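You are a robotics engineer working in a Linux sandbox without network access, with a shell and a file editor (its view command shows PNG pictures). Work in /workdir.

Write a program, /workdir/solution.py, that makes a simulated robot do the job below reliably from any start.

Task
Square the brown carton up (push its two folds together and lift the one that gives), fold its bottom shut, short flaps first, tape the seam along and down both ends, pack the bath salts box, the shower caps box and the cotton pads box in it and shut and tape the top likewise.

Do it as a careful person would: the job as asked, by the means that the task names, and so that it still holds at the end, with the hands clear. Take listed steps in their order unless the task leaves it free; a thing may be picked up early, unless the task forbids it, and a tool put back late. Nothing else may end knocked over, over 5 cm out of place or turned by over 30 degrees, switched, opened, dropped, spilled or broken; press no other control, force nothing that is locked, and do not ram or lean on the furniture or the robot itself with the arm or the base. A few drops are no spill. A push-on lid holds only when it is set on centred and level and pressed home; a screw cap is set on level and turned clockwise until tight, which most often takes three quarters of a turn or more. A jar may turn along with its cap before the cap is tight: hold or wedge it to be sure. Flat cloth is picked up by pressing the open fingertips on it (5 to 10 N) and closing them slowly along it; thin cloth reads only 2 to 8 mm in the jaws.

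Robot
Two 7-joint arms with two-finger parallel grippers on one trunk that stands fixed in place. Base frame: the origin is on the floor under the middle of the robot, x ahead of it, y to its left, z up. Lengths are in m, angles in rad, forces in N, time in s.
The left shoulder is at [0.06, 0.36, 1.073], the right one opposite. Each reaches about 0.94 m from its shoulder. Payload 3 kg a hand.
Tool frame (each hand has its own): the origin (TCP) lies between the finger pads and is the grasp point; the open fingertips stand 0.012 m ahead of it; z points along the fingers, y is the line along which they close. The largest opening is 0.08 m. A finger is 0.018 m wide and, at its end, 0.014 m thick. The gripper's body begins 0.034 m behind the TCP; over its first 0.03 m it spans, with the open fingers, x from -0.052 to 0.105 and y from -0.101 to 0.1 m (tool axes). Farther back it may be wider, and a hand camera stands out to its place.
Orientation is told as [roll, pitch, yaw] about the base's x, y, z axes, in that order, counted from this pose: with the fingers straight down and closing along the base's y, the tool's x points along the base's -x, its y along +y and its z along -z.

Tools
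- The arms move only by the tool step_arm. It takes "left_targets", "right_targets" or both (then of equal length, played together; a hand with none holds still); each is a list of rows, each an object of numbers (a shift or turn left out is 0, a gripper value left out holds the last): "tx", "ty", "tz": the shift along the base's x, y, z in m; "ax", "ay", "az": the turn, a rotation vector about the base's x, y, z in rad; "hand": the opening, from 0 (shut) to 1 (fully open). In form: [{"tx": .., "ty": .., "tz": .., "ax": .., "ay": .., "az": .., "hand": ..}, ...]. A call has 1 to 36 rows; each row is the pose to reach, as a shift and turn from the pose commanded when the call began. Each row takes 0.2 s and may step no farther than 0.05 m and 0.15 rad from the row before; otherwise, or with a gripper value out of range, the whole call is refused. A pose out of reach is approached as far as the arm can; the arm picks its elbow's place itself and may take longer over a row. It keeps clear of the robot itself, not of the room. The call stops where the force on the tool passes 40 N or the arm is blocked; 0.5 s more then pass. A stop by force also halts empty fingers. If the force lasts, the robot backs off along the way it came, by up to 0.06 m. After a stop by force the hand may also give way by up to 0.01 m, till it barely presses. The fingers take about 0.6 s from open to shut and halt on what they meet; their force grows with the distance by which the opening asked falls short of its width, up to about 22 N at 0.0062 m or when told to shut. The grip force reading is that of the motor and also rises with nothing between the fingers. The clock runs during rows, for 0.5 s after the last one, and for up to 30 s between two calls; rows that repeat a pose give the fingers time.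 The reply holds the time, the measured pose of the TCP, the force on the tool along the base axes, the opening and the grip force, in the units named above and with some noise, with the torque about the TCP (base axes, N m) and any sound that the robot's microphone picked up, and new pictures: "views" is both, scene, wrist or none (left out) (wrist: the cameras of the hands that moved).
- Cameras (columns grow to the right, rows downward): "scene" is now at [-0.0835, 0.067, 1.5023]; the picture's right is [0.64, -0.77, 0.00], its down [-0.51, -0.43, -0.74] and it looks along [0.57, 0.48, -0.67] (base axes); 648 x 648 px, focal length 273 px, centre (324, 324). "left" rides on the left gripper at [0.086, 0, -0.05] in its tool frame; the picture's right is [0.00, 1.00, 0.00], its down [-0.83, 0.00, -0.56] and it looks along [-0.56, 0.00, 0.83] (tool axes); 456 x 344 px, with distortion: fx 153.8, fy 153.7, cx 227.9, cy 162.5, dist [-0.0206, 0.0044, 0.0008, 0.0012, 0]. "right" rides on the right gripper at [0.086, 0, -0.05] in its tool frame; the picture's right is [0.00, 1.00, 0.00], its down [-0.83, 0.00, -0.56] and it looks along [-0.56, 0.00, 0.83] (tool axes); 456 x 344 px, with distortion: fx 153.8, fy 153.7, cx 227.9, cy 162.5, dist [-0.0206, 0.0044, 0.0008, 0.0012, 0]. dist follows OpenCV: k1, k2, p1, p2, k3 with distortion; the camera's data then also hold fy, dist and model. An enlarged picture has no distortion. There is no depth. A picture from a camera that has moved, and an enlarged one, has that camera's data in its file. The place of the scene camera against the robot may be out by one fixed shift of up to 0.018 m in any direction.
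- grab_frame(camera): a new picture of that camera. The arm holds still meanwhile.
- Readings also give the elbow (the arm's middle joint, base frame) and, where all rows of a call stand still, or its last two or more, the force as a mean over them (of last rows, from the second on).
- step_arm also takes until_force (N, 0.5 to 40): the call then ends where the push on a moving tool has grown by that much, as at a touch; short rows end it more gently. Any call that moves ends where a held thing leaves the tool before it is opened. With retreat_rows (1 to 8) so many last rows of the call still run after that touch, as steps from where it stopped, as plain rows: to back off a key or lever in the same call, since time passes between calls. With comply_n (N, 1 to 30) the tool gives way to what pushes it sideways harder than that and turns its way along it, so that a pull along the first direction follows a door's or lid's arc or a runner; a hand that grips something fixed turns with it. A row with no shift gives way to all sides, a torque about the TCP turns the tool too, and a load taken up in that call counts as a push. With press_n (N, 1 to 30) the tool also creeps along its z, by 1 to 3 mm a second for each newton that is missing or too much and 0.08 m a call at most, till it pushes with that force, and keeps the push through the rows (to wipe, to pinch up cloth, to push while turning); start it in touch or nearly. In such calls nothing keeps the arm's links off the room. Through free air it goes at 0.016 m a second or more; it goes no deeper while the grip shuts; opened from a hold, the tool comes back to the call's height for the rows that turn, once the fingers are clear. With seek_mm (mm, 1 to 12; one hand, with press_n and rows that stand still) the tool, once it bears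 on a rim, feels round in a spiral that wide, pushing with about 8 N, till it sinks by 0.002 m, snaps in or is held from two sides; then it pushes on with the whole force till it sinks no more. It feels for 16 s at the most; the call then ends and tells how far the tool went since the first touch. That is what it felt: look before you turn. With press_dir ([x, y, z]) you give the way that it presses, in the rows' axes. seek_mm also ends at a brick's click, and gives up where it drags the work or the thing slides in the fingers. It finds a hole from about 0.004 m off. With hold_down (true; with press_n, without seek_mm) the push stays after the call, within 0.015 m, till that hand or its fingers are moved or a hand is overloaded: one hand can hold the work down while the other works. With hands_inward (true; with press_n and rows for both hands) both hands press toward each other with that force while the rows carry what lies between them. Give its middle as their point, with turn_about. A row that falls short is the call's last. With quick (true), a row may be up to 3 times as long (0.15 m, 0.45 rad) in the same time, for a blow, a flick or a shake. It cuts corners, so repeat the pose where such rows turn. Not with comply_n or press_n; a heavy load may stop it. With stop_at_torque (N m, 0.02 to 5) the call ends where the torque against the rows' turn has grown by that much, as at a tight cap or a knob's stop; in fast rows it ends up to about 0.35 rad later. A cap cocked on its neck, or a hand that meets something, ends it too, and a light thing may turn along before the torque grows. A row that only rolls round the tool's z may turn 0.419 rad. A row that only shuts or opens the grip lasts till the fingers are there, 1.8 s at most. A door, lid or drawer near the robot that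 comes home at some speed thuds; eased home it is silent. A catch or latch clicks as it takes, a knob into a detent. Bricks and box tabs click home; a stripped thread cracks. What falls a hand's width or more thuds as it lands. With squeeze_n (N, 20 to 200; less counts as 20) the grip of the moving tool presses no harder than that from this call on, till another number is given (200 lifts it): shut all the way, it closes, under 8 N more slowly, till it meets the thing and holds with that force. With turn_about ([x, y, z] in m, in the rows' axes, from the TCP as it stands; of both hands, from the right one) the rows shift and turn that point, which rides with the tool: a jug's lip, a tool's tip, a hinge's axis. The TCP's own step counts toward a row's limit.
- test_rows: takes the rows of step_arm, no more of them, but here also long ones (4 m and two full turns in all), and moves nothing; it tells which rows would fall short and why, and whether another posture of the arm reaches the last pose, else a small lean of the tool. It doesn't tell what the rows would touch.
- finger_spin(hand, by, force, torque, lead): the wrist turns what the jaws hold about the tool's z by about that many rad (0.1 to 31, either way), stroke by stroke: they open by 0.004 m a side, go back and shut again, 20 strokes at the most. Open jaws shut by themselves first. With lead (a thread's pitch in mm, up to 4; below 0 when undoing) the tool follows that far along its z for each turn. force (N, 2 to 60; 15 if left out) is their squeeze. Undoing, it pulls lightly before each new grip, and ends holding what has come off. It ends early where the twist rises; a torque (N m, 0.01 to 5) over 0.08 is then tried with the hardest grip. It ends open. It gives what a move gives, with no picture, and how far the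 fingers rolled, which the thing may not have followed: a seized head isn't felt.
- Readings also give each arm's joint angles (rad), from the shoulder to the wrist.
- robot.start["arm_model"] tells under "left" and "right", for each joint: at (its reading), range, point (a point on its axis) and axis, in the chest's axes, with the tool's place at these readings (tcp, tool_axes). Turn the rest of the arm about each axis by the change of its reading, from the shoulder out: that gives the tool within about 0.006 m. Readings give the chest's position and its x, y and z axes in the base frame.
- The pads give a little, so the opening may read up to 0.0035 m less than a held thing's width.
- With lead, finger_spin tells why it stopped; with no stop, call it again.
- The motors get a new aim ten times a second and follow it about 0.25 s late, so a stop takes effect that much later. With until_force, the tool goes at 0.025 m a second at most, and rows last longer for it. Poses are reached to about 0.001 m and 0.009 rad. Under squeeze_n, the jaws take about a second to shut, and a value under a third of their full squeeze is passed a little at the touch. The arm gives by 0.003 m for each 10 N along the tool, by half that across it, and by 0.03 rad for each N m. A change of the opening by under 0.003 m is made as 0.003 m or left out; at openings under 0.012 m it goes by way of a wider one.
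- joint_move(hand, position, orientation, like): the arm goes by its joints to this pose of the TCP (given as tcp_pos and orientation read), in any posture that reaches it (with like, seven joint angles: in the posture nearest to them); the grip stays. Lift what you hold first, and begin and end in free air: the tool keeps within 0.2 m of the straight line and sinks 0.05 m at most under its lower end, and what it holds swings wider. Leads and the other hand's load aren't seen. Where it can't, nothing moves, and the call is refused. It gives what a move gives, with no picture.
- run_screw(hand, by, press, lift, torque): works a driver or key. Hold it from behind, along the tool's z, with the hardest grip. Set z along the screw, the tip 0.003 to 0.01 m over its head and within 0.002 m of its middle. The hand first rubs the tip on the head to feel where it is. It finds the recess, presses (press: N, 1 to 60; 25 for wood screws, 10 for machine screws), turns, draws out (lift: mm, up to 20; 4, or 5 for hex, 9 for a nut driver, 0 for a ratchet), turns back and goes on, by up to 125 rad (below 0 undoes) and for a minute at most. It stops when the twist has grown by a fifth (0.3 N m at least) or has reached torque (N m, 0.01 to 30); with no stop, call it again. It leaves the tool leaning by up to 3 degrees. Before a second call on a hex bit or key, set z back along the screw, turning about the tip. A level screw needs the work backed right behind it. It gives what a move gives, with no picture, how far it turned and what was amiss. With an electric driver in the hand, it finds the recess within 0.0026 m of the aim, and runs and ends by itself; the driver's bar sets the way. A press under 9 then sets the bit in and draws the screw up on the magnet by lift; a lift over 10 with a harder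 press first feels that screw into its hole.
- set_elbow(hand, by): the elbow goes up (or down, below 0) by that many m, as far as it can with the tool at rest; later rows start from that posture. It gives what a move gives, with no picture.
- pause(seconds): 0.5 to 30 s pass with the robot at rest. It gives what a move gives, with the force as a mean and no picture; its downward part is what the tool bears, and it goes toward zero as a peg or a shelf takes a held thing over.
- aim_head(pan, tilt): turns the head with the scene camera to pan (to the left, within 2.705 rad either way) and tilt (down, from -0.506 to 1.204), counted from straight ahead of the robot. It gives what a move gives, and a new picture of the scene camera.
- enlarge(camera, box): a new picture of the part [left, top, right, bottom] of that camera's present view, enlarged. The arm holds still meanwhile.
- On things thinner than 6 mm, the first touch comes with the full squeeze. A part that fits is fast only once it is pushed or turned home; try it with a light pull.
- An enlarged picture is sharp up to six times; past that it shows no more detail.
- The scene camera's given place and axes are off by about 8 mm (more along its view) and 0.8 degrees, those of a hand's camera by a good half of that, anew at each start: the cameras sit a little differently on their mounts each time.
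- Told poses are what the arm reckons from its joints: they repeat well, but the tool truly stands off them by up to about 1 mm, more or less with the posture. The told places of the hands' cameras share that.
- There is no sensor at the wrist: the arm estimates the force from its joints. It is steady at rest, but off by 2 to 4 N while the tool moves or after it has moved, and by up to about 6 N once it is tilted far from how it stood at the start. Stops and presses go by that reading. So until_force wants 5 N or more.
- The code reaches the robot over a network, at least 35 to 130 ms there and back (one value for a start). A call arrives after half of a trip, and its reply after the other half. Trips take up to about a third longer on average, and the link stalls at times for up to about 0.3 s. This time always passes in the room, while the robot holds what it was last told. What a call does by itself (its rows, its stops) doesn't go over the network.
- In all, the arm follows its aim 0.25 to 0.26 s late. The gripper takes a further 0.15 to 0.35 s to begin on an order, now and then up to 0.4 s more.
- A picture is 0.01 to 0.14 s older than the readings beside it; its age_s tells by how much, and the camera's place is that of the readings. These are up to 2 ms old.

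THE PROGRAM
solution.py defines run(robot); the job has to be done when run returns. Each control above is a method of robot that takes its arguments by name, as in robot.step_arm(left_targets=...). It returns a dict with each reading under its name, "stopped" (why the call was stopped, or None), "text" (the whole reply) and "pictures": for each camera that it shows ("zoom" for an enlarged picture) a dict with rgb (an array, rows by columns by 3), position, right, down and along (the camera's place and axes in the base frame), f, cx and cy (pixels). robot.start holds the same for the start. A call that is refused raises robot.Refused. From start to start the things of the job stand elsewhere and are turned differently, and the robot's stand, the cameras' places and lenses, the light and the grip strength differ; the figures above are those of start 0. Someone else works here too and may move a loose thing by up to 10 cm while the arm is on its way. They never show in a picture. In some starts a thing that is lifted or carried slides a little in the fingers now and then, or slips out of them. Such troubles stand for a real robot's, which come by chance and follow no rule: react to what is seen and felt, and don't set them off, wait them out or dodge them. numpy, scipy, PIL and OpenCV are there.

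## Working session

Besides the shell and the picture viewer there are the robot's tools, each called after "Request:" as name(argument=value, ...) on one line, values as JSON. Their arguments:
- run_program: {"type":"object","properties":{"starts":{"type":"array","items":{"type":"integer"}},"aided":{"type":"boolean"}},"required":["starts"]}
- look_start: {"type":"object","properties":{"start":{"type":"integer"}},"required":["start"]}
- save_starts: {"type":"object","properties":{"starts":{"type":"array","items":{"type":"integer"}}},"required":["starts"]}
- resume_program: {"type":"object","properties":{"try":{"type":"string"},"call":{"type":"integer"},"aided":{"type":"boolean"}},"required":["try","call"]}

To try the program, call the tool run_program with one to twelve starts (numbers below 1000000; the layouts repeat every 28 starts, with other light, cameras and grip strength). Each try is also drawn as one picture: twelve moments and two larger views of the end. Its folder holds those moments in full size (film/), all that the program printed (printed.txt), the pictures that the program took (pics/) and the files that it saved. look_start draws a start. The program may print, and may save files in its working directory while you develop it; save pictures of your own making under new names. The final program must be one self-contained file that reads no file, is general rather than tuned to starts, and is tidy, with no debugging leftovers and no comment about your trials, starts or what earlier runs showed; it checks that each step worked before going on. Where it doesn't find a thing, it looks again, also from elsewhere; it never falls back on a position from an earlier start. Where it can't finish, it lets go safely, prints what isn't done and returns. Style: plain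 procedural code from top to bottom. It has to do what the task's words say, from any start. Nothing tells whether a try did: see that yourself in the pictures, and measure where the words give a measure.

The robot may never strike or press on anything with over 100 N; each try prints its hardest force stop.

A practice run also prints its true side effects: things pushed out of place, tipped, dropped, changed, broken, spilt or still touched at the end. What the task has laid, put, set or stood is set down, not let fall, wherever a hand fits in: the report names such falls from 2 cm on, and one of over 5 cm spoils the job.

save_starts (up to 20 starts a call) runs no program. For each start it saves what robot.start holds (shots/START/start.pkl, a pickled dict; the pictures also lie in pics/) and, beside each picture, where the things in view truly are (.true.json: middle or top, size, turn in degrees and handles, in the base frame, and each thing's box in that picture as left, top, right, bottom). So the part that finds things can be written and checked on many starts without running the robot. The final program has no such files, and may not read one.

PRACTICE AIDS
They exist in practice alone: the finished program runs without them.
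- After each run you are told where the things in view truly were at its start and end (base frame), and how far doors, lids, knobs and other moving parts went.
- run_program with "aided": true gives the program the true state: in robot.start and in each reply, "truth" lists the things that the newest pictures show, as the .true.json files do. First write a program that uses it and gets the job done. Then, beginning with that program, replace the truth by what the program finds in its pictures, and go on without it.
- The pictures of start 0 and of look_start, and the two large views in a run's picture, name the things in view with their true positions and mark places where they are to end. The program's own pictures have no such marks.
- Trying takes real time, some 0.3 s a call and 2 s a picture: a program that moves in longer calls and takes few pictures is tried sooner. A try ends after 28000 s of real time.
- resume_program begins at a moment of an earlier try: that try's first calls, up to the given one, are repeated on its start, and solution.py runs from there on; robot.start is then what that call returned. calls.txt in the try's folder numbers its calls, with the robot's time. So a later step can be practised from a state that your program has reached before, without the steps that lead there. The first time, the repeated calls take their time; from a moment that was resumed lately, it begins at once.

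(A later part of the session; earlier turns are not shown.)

View /workdir/pics/m.png

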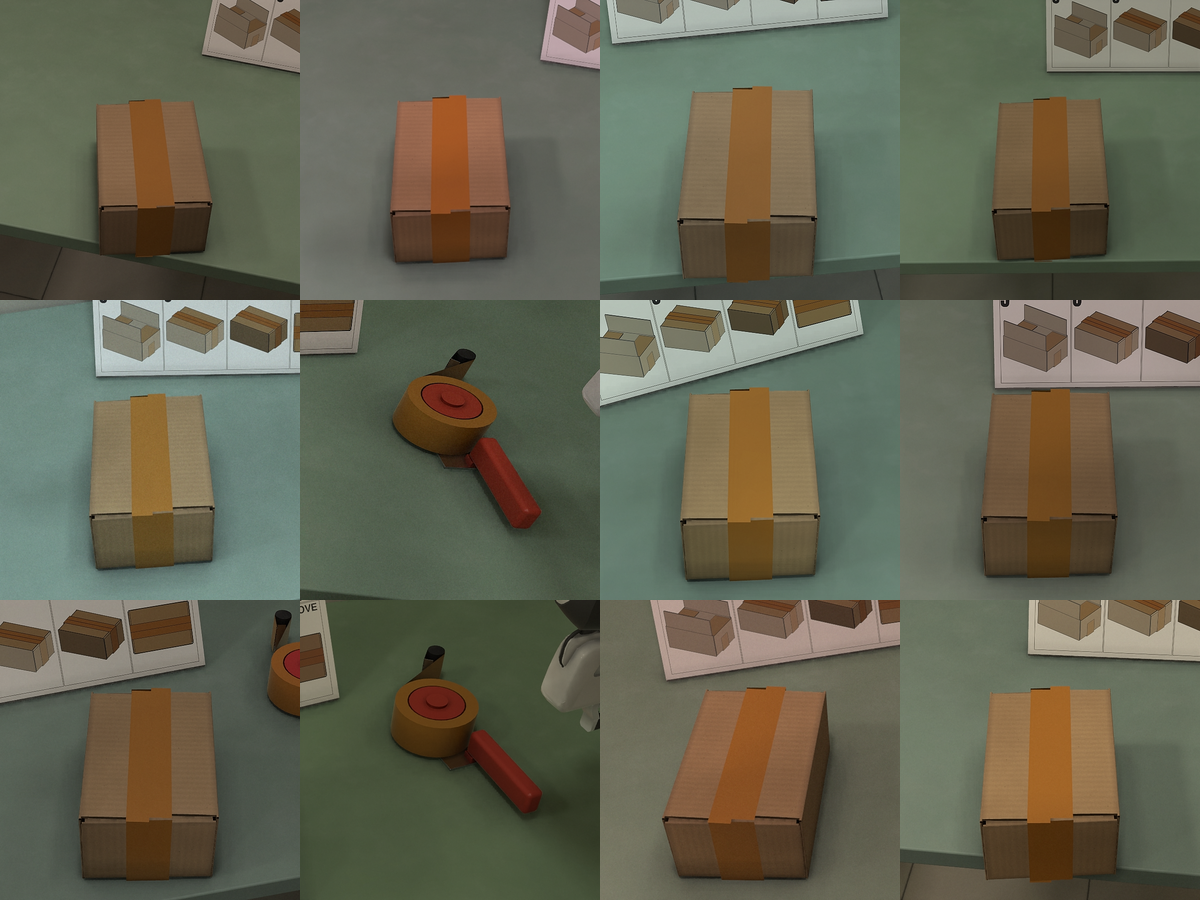

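```bash
cd /workdir && sed -n 1,520p solution.py
```

```text
"""Set up a flat carton, tape its bottom, pack three boxes into it, then shut and tape its top.

Lengths are in metres, angles in degrees, poses are 4 x 4 matrices in the base frame.
Things are found by fitting their known shapes to their colours in the scene camera,
which is first calibrated on the two hands. The table's height is found by touch.
"""
import itertools
import re
from contextlib import suppress
from types import SimpleNamespace

import cv2
import numpy as np
from scipy.optimize import least_squares, minimize
from scipy.spatial.transform import Rotation

X, Y, Z = np.eye(3)
CUBE = np.array(list(itertools.product((-0.5, 0.5), repeat=3)))

# The robot.
SIDE = {"left": 1, "right": -1}
DOWN = np.diag([-1.0, 1.0, -1.0, 1.0])      # fingers down, hand camera toward the robot
TIP = 0.012                                 # fingertips ahead of the TCP
WRIST = 0.2                                 # the wrist behind the TCP
FINGER = 0.009                              # half a finger's width
JAWS = 0.08                                 # largest opening
REACH = 0.775                               # from a shoulder, with the fingers down
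FAR_REACH = 0.9                             # with the fingers leaning outward
CREEP = 0.002                               # a row's step at which a hand meets things softly
MARK = (0.0922, 0.0, -0.0659)               # middle of the hand camera's black housing
MARK_SIZE, MARK_TILT = 0.024, -34.2

# The carton. Its frame lies on the table, with x along the long walls.
LONG, SHORT, FLAP, CARD = 0.21, 0.14, 0.071, 0.004
BLANK = np.array([LONG + SHORT, 0.238, 0.013])     # folded flat
RIM = {"bottom": 0.167, "top": 0.098}       # height of the long flaps' hinges with that end up

# The boxes.
BOXES = {
    "bath salts box": (0.085, 0.05, 0.05),
    "shower caps box": (0.09, 0.052, 0.032),
    "cotton pads box": (0.08, 0.054, 0.054),
}

# The tape gun. Its frame lies in its middle, with x toward the nose and z up as it lies.
GUN_HEIGHT = 0.0295
ROLL, ROLL_RADIUS = np.array([0.037, 0.009, 0.0]), 0.054
TAPE, HUB_RADIUS = 0.0494, 0.037            # the roll's width, and its red hub
ROLLER, ROLLER_RADIUS = np.array([0.141, -0.05, 0.0]), 0.0125
HANDLE, HANDLE_SIZE = np.array([-0.0887, -0.016, 0.002]), (0.1274, 0.018, 0.029)
PLATE = [(x, y, -GUN_HEIGHT) for x, y in ((-0.04, -0.03), (-0.04, 0.028), (0.07, 0.028), (0.15, -0.06))]
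GUN_GRASP = np.array([[-1, 0, 0, -0.026], [0, 1, 0, -0.016], [0, 0, -1, -0.001], [0, 0, 0, 1]])
GUN_TAIL = np.array([[-1, 0, 0, -0.13], [0, 1, 0, -0.016], [0, 0, -1, 0.002], [0, 0, 0, 1]])

# How it can come to rest, as height, pitch and bank: on its side plate, overturned, on its roller, or on its roll,
# where the handle dips the more, the farther it juts over the table's edge.
GUN_RESTS = ((GUN_HEIGHT, 0, 0), (GUN_HEIGHT, 4, 180), (0.046, 7, 90),
             (0.049, 21, -90), (0.045, 27, -90), (0.041, 33, -90))

# Tints as (log red/green, log blue/green), counted from the table's own.
TINTS = {
    (0.0, 0.0): "table",
    (0.14, 0.16): "white",
    (0.35, -0.16): "carton",
    (0.27, 0.58): "bath salts box",
    (-0.6, 0.16): "shower caps box",
    (0.48, 0.26): "cotton pads box",
    (1.15, 0.04): "tape gun",
    (1.15, -0.5): "tape gun",
    (0.59, -0.65): "tape",
    (0.59, -1.1): "tape",
}

job = SimpleNamespace()                     # the robot, and what has been measured so far


class Trouble(Exception):
    """A step did not work."""


class Slipped(Trouble):
    """A thing has left the hand that held it."""


# ---------------------------------------------------------------- geometry

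def sin(angle):
    return np.sin(np.radians(angle))


def cos(angle):
    return np.cos(np.radians(angle))


def wrap(angle, period=360):
    return (angle + period / 2) % period - period / 2


def rigid(point, rotation):
    pose = np.eye(4)
    pose[:3, :3], pose[:3, 3] = rotation, point
    return pose


def shift(x=0.0, y=0.0, z=0.0):
    return rigid((x, y, z), np.eye(3))


def turn(axis, angle):
    return rigid((0, 0, 0), Rotation.from_rotvec(np.multiply(axis, angle), degrees=True).as_matrix())


def level(x, y, z, yaw):
    return shift(x, y, z) @ turn(Z, yaw)


def inverse(pose):
    return np.linalg.inv(pose)


def apply(pose, points):
    return np.asarray(points, float) @ pose[:3, :3].T + pose[:3, 3]


def heading(pose):
    return np.degrees(np.arctan2(pose[1, 0], pose[0, 0]))


def change(start, end):
    """The shift and the rotation vector (rad) that lead from one pose to another."""
    return end[:3, 3] - start[:3, 3], Rotation.from_matrix(end[:3, :3] @ start[:3, :3].T).as_rotvec()


def close_to(pose, goal, distance):
    return np.all(np.linalg.norm(change(pose, goal), axis=1) < (distance, 0.2))


def between(start, end, part):
    way, swing = change(start, end)
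    return rigid(start[:3, 3] + way * part, Rotation.from_rotvec(swing * part).as_matrix() @ start[:3, :3])


def raised(pose, height):
    return shift(z=height) @ pose


def tips(x, y, z, yaw=0.0, lean=0.0):
    """The tool's pose with its fingertips at a point; a positive lean lowers the hand camera."""
    return level(x, y, z, yaw) @ turn(Y, -lean) @ DOWN @ shift(z=-TIP)


def from_shoulder(hand, points):
    return np.asarray(points)[..., :2] - (0.06, 0.36 * SIDE[hand])


def stretch(hand, points):
    return np.linalg.norm(from_shoulder(hand, points), axis=-1)


def away(hand, point):
    """The level direction from a shoulder to a point."""
    return np.append(from_shoulder(hand, point), 0) / stretch(hand, point)


# ---------------------------------------------------------------- motion

def call(control, **arguments):
    try:
        reply = getattr(job.robot, control)(**arguments)
    except job.robot.Refused as refusal:
        raise Trouble(f"{control} was refused: {refusal}") from refusal
    if "left_tcp_pos" in reply:
        job.reading = reply
    job.heard += " ".join(line for line in reply["text"].splitlines() if line.startswith("heard"))
    return reply


def measured(hand):
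    rotation = Rotation.from_euler("xyz", job.reading[hand + "_orientation"]).as_matrix()
    return rigid(job.reading[hand + "_tcp_pos"], rotation) @ DOWN


def force(hand):
    return np.array(job.reading[hand + "_force"])


def opening(hand):
    return job.reading[hand + "_opening"]


def gripping(hand):
    return job.reading[hand + "_finger_force"] > 4 and opening(hand) > 0.015


def move(left=None, right=None, jaws=None, step=0.04, swing=0.13, spare=2, **options):
    """Lead one hand or both through poses, in step. Tells whether a touch ended the move.

    step (m) and swing (rad) are the most that one row may cover. After a jolt on meeting or on leaving
    something hard, or when a load has slid but is still held, a move goes on `spare` times.
    """
    ways = {hand: [job.aim[hand], *np.reshape(way, (-1, 4, 4))]
            for hand, way in zip(SIDE, (left, right)) if way is not None}
    loaded = [hand for hand in ways if jaws is None and gripping(hand)]
    poses = []
    for leg in range(max(len(way) for way in ways.values()) - 1):
        legs = {hand: (way + way[-1:] * (leg + 1))[leg:leg + 2] for hand, way in ways.items()}
        sizes = np.linalg.norm([change(*ends) for ends in legs.values()], axis=2) / (step, swing)
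        count = max(1, int(np.ceil(sizes.max() - 1e-6)))
        poses += [{hand: between(*ends, (i + 1) / count) for hand, ends in legs.items()} for i in range(count)]
    for first in range(0, len(poses), 36):
        part = poses[first:first + 36]
        targets = {hand + "_targets": [row(job.aim[hand], pose[hand], jaws) for pose in part] for hand in ways}
        reply = call("step_arm", **targets, **options)
        job.aim.update(part[-1])
        if reply["stopped"] or "out of reach" in reply["text"]:
            take_bearings(ways)
            why = reply["stopped"] or "a pose is out of reach"
            if not all(map(gripping, loaded)):
                raise Slipped(why)
            stop, meeting = re.search(r"row (\d+).*(passed its limit|left the tool)", why), step <= 0.012
            if "as much as was asked" in why or ("passed its limit" in why and "until_force" in options):
                return True
            if not (stop and spare and (meeting or stop[1] == "1" or stop[2] == "left the tool")):
                raise Trouble(why)
            rest = {hand: [pose[hand] for pose in poses[first + int(stop[1]) - 1:]] for hand in ways}
            return move(**rest, jaws=jaws, step=CREEP if meeting else step, swing=swing, spare=spare - 1, **options)
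    return False


def row(start, end, jaws):
    values = dict(zip(("tx", "ty", "tz", "ax", "ay", "az"), np.concatenate(change(start, end)).tolist()))
    return values if jaws is None else {**values, "hand": float(jaws)}


def move_both(pairs, **options):
    """Lead both hands through (left, right) pairs of poses."""
    return move(*zip(*pairs), **options)


def move_one(hand, way, **options):
    return move(**{hand: way}, **options)


def set_jaws(hand, jaws, **options):
    move_one(hand, job.aim[hand], jaws=jaws, step=0.01, **options)


def take_bearings(hands):
    """Count further moves from the measured poses; the hands must be at rest and touch nothing."""
    job.aim.update({hand: measured(hand) for hand in hands})


def lift_elbow(hand):
    """Bring an elbow back up if it has sunk to one side."""
    wrist, elbow = from_shoulder(hand, [apply(job.aim[hand], -WRIST * Z), job.reading[hand + "_elbow"]])
    if abs(np.linalg.det([wrist, elbow])) > 0.07 * np.linalg.norm(wrist):
        call("set_elbow", hand=hand, by=0.2)


def withdraw(rests):
    """Take hands up and then to poses of rest, with their elbows up and out of the scene camera's view."""
    move(**{hand: [raised(job.aim[hand], max(0.0, job.table + 0.27 - job.aim[hand][2, 3])), rest, rest, rest]
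            for hand, rest in rests.items()})
    for hand in rests:
        lift_elbow(hand)
    take_bearings(rests)


def stand_aside(hands=tuple(SIDE)):
    withdraw({hand: job.spot @ tips(-0.13, 0.38 * SIDE[hand], 0.34) for hand in hands})


def clear_view():
    withdraw({hand: tips(0.43, 0.5 * side, 1.15) for hand, side in SIDE.items()})


# ---------------------------------------------------------------- vision

def corrected(picture, error):
    """The picture with its camera shifted by error[:3] and turned by error[3:] (rad)."""
    rotation = Rotation.from_rotvec(error[3:])
    axes = {axis: rotation.apply(picture[axis]) for axis in ("right", "down", "along")}
    return {**picture, **axes, "position": picture["position"] + error[:3]}


def project(picture, points):
    sights = np.asarray(points) - picture["position"]
    flat = np.stack([sights @ picture["right"], sights @ picture["down"]], -1) / (sights @ picture["along"])[..., None]
    return flat * picture["f"] + (picture["cx"], picture["cy"])


def photograph(control, camera, **arguments):
    """A new picture; the scene camera's place is corrected by its calibration."""
    (picture,) = call(control, camera=camera, **arguments)["pictures"].values()
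    return {**corrected(picture, job.camera_error * (camera == "scene")), "camera": camera}


def look_round(camera="scene"):
    job.overview[camera] = photograph("grab_frame", camera)
    return job.overview[camera]


def look_at(point, radius, camera="scene"):
    """An enlarged picture of what lies within a radius of a point."""
    whole = job.overview[camera]
    size = np.array(whole["rgb"].shape[1::-1])
    depth = (point - whole["position"]) @ whole["along"]
    half = np.clip(radius * whole["f"] / depth, size.max() / 12, size.min() / 2)
    middle = np.clip(project(whole, point), half, size - half)
    return photograph("enlarge", camera, box=np.concatenate([middle - half, middle + half]).tolist())


def sample(picture, values, points):
    """What a map of the picture's size holds where a grid of points appears."""
    pixels = (project(picture, points) - 0.5).astype(np.float32)
    return cv2.remap(values, pixels, None, cv2.INTER_LINEAR)


def tint(picture):
    logs = np.log(cv2.GaussianBlur(picture["rgb"].astype(np.float32), (0, 0), 1.0) + 3)
    return logs[..., ::2] - logs[..., 1:2]


def evidence(picture, *names, rest=0.0):
    """A map that is 1 on the named things' colours, -1 on the table's and `rest` elsewhere."""
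    tints = tint(picture) - job.table_tint[picture["camera"]]
    distances = np.linalg.norm(tints[:, :, None] - list(TINTS), axis=3)
    named = np.isin(list(TINTS.values()), names)[distances.argmin(2)]
    weight = 1 - 0.4 * shows_floor(picture) if "carton" in names else 1     # the floor can be as brown as card
    return np.float32(np.where(named, weight, np.where(distances[..., 0] < 0.1, -1, rest)))


def silhouette(picture, parts):
    """The mask of a shape, which is a list of convex parts given by their corners."""
    mask = np.zeros(picture["rgb"].shape[:2], np.uint8)
    for part in parts:
        corners = np.round((project(picture, part) - 0.5) * 16).astype(np.int32)
        cv2.fillConvexPoly(mask, cv2.convexHull(corners), 1, shift=4)
    return mask


def rays(picture):
    """For each pixel, the direction in which it looks."""
    rows, columns = np.indices(picture["rgb"].shape[:2])[..., None] + 0.5
    across = (columns - picture["cx"]) * picture["right"] + (rows - picture["cy"]) * picture["down"]
    return picture["along"] + across / picture["f"]


def shows_floor(picture):
    """Where a picture looks down past the table's front edge."""
    sights = rays(picture)
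    points = picture["position"] + sights * (job.table - picture["position"][2]) / np.minimum(sights[..., 2:], -0.01)
    cells = np.clip((points - table_grid()[0, 0])[..., :2] / 0.005, 0, np.subtract(job.top.shape, 1)).astype(int)
    return np.maximum.accumulate(job.top)[cells[..., 0], cells[..., 1]] == 0


def fit(picture, signs, shape, guess, spread):
    """The values near a guess for which shape(*values) covers the most evidence, and its mean there."""
    def misfit(steps):
        mask = silhouette(picture, shape(*(guess + steps * spread)))
        return 2 * steps @ steps - cv2.mean(signs, mask)[0] * cv2.countNonZero(mask)

    steps = np.zeros(len(guess))
    for size in (1.0, -1.0, 0.5, -0.2):
        simplex = np.vstack([steps, steps + size * np.eye(len(steps))])
        options = {"initial_simplex": simplex, "xatol": 0.02, "fatol": 5, "maxfev": 60 * len(steps)}
        steps = minimize(misfit, steps, method="Nelder-Mead", options=options).x
    values = guess + steps * spread
    return values, cv2.mean(signs, silhouette(picture, shape(*values)))[0]


def table_grid():
    xs, ys = np.meshgrid(np.arange(0.25, 1.15, 0.005), np.arange(-1.0, 1.0, 0.005), indexing="ij")
    return np.dstack([xs, ys, np.full_like(xs, job.table)])


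def map_table():
    """Find the table's tint, and for each point of the grid how far it lies inside the table's edge."""
    picture = look_round()
    tints = sample(picture, tint(picture), table_grid())
    middle = tints[40:130, 60:340].reshape(-1, 2)
    green = -middle.sum(1)
    low, high = np.percentile(green, (70, 90))
    job.table_tint["scene"] = np.median(middle[(green >= low) & (green <= high)], axis=0)
    top = np.uint8(np.linalg.norm(cv2.blur(tints, (3, 3)) - job.table_tint["scene"], axis=2) < 0.08)
    top = cv2.morphologyEx(top, cv2.MORPH_OPEN, np.ones((7, 7), np.uint8))
    outlines = cv2.findContours(top, cv2.RETR_EXTERNAL, cv2.CHAIN_APPROX_SIMPLE)[0]
    outlines = [outline for outline in outlines if cv2.contourArea(outline) > 2000]
    if not outlines:
        raise Trouble("the table is not to be seen")
    top = cv2.fillConvexPoly(np.zeros_like(top), cv2.convexHull(np.vstack(outlines)), 1)
    top[4:] &= top[:-4].copy()              # the board's front face looks like more of the top
    paper = np.uint8(sample(picture, evidence(picture, "white"), table_grid()) > 0.5)
    paper = cv2.morphologyEx(paper * top, cv2.MORPH_OPEN, np.ones((3, 3), np.uint8))
    paper = cv2.morphologyEx(paper, cv2.MORPH_CLOSE, np.ones((5, 5), np.uint8))
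    job.top = top.copy()
    for outline in cv2.findContours(paper, cv2.RETR_EXTERNAL, cv2.CHAIN_APPROX_SIMPLE)[0]:
        if cv2.contourArea(outline) > 1000: # the leaflet
            cv2.drawContours(top, [cv2.convexHull(outline)], 0, 0, 11)
            cv2.fillConvexPoly(top, cv2.convexHull(outline), 0)
    job.inside = cv2.distanceTransform(top, cv2.DIST_L2, 5) * 0.005


def match_hand_cameras():
    """Find the table's tint in the hands' cameras too."""
    for hand in SIDE:
        picture = look_round(hand)
        tints = sample(picture, tint(picture), table_grid())
        job.table_tint[hand] = np.median(tints[(job.inside > 0.02) & tints.any(2)], axis=0)


def spot_colour(name, size, camera):
    """Roughly where on the table the largest patch of a thing's colour lies, and how full that patch is."""
    picture = look_round(camera)
    patch = sample(picture, np.maximum(evidence(picture, name), 0), table_grid() + Z * size[2] / 2) * job.top
    patch = cv2.GaussianBlur(patch, (0, 0), size[1] / 3 / 0.005)
    labels = cv2.connectedComponents(np.uint8(patch >= patch.max() / 2))[1]
    return table_grid()[labels == labels.flat[patch.argmax()]].mean(0), patch.max()


def fit_lying(picture, signs, parts, near, yaws):
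    """The best pose on the table of a rigid shape anywhere in a picture, and how well it fits."""
    def shape(x, y, yaw):
        return [apply(level(x, y, job.table, yaw), part) for part in parts]

    def small(image):
        return cv2.resize(np.float32(image), None, fx=0.25, fy=0.25, interpolation=cv2.INTER_AREA)

    origin = np.array([*near, job.table])
    pixels_per_metre = (project(picture, origin + 0.01 * np.array([X, Y])) - project(picture, origin)).T / 0.01
    field, trials = np.pad(small(signs), 60), []
    for yaw in yaws:
        scores = cv2.matchTemplate(field, small(silhouette(picture, shape(*near, yaw))), cv2.TM_CCORR)
        _, score, _, corner = cv2.minMaxLoc(scores)
        trials.append((score, *(near + np.linalg.solve(pixels_per_metre, 4 * (np.array(corner) - 60))), yaw))
    (x, y, yaw), quality = fit(picture, signs, shape, np.array(max(trials)[1:]), (0.008, 0.008, 8))
    return level(x, y, job.table, yaw), quality


def find(name, parts, size, near=None, period=180, least=0.4):
    """Look for a thing lying on the table. Gives its pose and the picture.

    It is sought near where it was seen, then everywhere, then with the arms aside, then from each hand.
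    """
    for attempt, camera in enumerate(("scene", "scene", "scene", "left", "right")):
        if attempt == 2:
            clear_view()
            least -= 0.1
        middle = near[:3, 3] if near is not None and attempt == 0 else spot_colour(name, size, camera)[0]
        picture = look_at(np.array([*middle[:2], job.table]), 0.1 + size[0] / 2, camera)
        pose, quality = fit_lying(picture, evidence(picture, name), parts, middle[:2], range(0, period, 10))
        if quality > least:
            return pose, picture
    raise Trouble(f"the {name} is not to be seen")


def block(size):
    return (CUBE + Z / 2) * size


def disc(middle, radius):
    angles = np.arange(0, 360, 15)
    return middle + radius * (np.outer(cos(angles), X) + np.outer(sin(angles), Y))


def find_box(name, near=None):
    return find(name, [block(BOXES[name])], BOXES[name], near)[0]


def find_gun(near=None):
    """The lying tape gun, told by its red handle and hub. Upside down, its side plate hides most of the hub."""
    handle, hub = HANDLE + CUBE * HANDLE_SIZE, disc(ROLL + TAPE / 2 * Z, HUB_RADIUS)
    ways = [(shift(z=GUN_HEIGHT), hub, 0.8),
            (shift(z=GUN_HEIGHT) @ turn(X, 180) @ turn(Y, 4), hub[hub[:, 1] > 0.027] * (1, 1, -1), 0.6)]
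    for lie, hub_seen, least in ways[::1 if near is None or near[2, 2] > 0 else -1]:
        with suppress(Trouble):
            parts = [apply(lie, handle), apply(lie, hub_seen)]
            return find("tape gun", parts, (0.2, 0.12, 0.08), near, 360, least)[0] @ lie
    return find_fallen_gun(near)


def gun_likeness(gun, picture, red_signs, tape_signs):
    """How well a picture shows red and tape where a tape gun at this pose has them."""
    side = np.sign(apply(inverse(gun), picture["position"])[2])
    ribbon = np.array([ROLL + (0.04, 0.03, 0), ROLLER + 0.006, ROLLER - 0.006])
    tape_parts = [np.vstack([face + TAPE / 2 * Z, face - TAPE / 2 * Z]) for face in (disc(ROLL, ROLL_RADIUS), ribbon)]
    red_parts = [HANDLE + CUBE * HANDLE_SIZE, disc(ROLL + side * TAPE / 2 * Z, HUB_RADIUS)]
    brown, red, hidden = (silhouette(picture, [apply(gun, part) for part in parts])
                          for parts in (tape_parts, red_parts, [PLATE] if side < 0 else []))
    return cv2.mean(np.where(red, red_signs, tape_signs), (brown | red) & ~hidden)[0]


def find_fallen_gun(near):
    """The tape gun's handle, fitted at each rest; of these poses, the one that two cameras bear out best."""
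    clear_view()
    middle = find("tape gun", [block(HANDLE_SIZE)], (0.2, 0.12, 0.08), near, least=0.6)[0][:3, 3]
    views, guns = [], []
    for camera in ("scene", "right"):
        look_round(camera)
        picture = look_at(middle, 0.27, camera)
        red_signs, tape_signs = evidence(picture, "tape gun"), evidence(picture, "tape")
        views.append((picture, red_signs, tape_signs))
        off_roll = red_signs - 2 * cv2.morphologyEx(np.float32(tape_signs > 0), cv2.MORPH_CLOSE, np.ones((90, 90)))
        for (height, pitch, bank), first in itertools.product(GUN_RESTS, range(0, 360, 120)):
            lie = shift(z=height) @ turn(Y, -pitch) @ turn(X, bank)
            handle = [apply(lie, HANDLE + CUBE * HANDLE_SIZE)]
            guns.append(fit_lying(picture, off_roll, handle, middle[:2], range(first, first + 120, 10))[0] @ lie)
    return max(guns, key=lambda gun: sum(gun_likeness(gun, *view) for view in views))


def find_held_gun():
    """How the upright tape gun sits in the right hand, told by its handle: it can slide and pivot between the pads."""
    def sitting(along, deeper, pivot):
        return shift(along, 0, deeper) @ turn(Y, pivot) @ inverse(GUN_GRASP)

    def shape(*slide):
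        free_end = HANDLE - 0.0137 * X + CUBE * (0.1, 0.014, 0.032)
        core = HANDLE + 0.03 * X + CUBE * (HANDLE_SIZE[0], 0.012, 0.012)
        return [apply(measured("right") @ sitting(*slide), part) for part in (free_end, core)]
```

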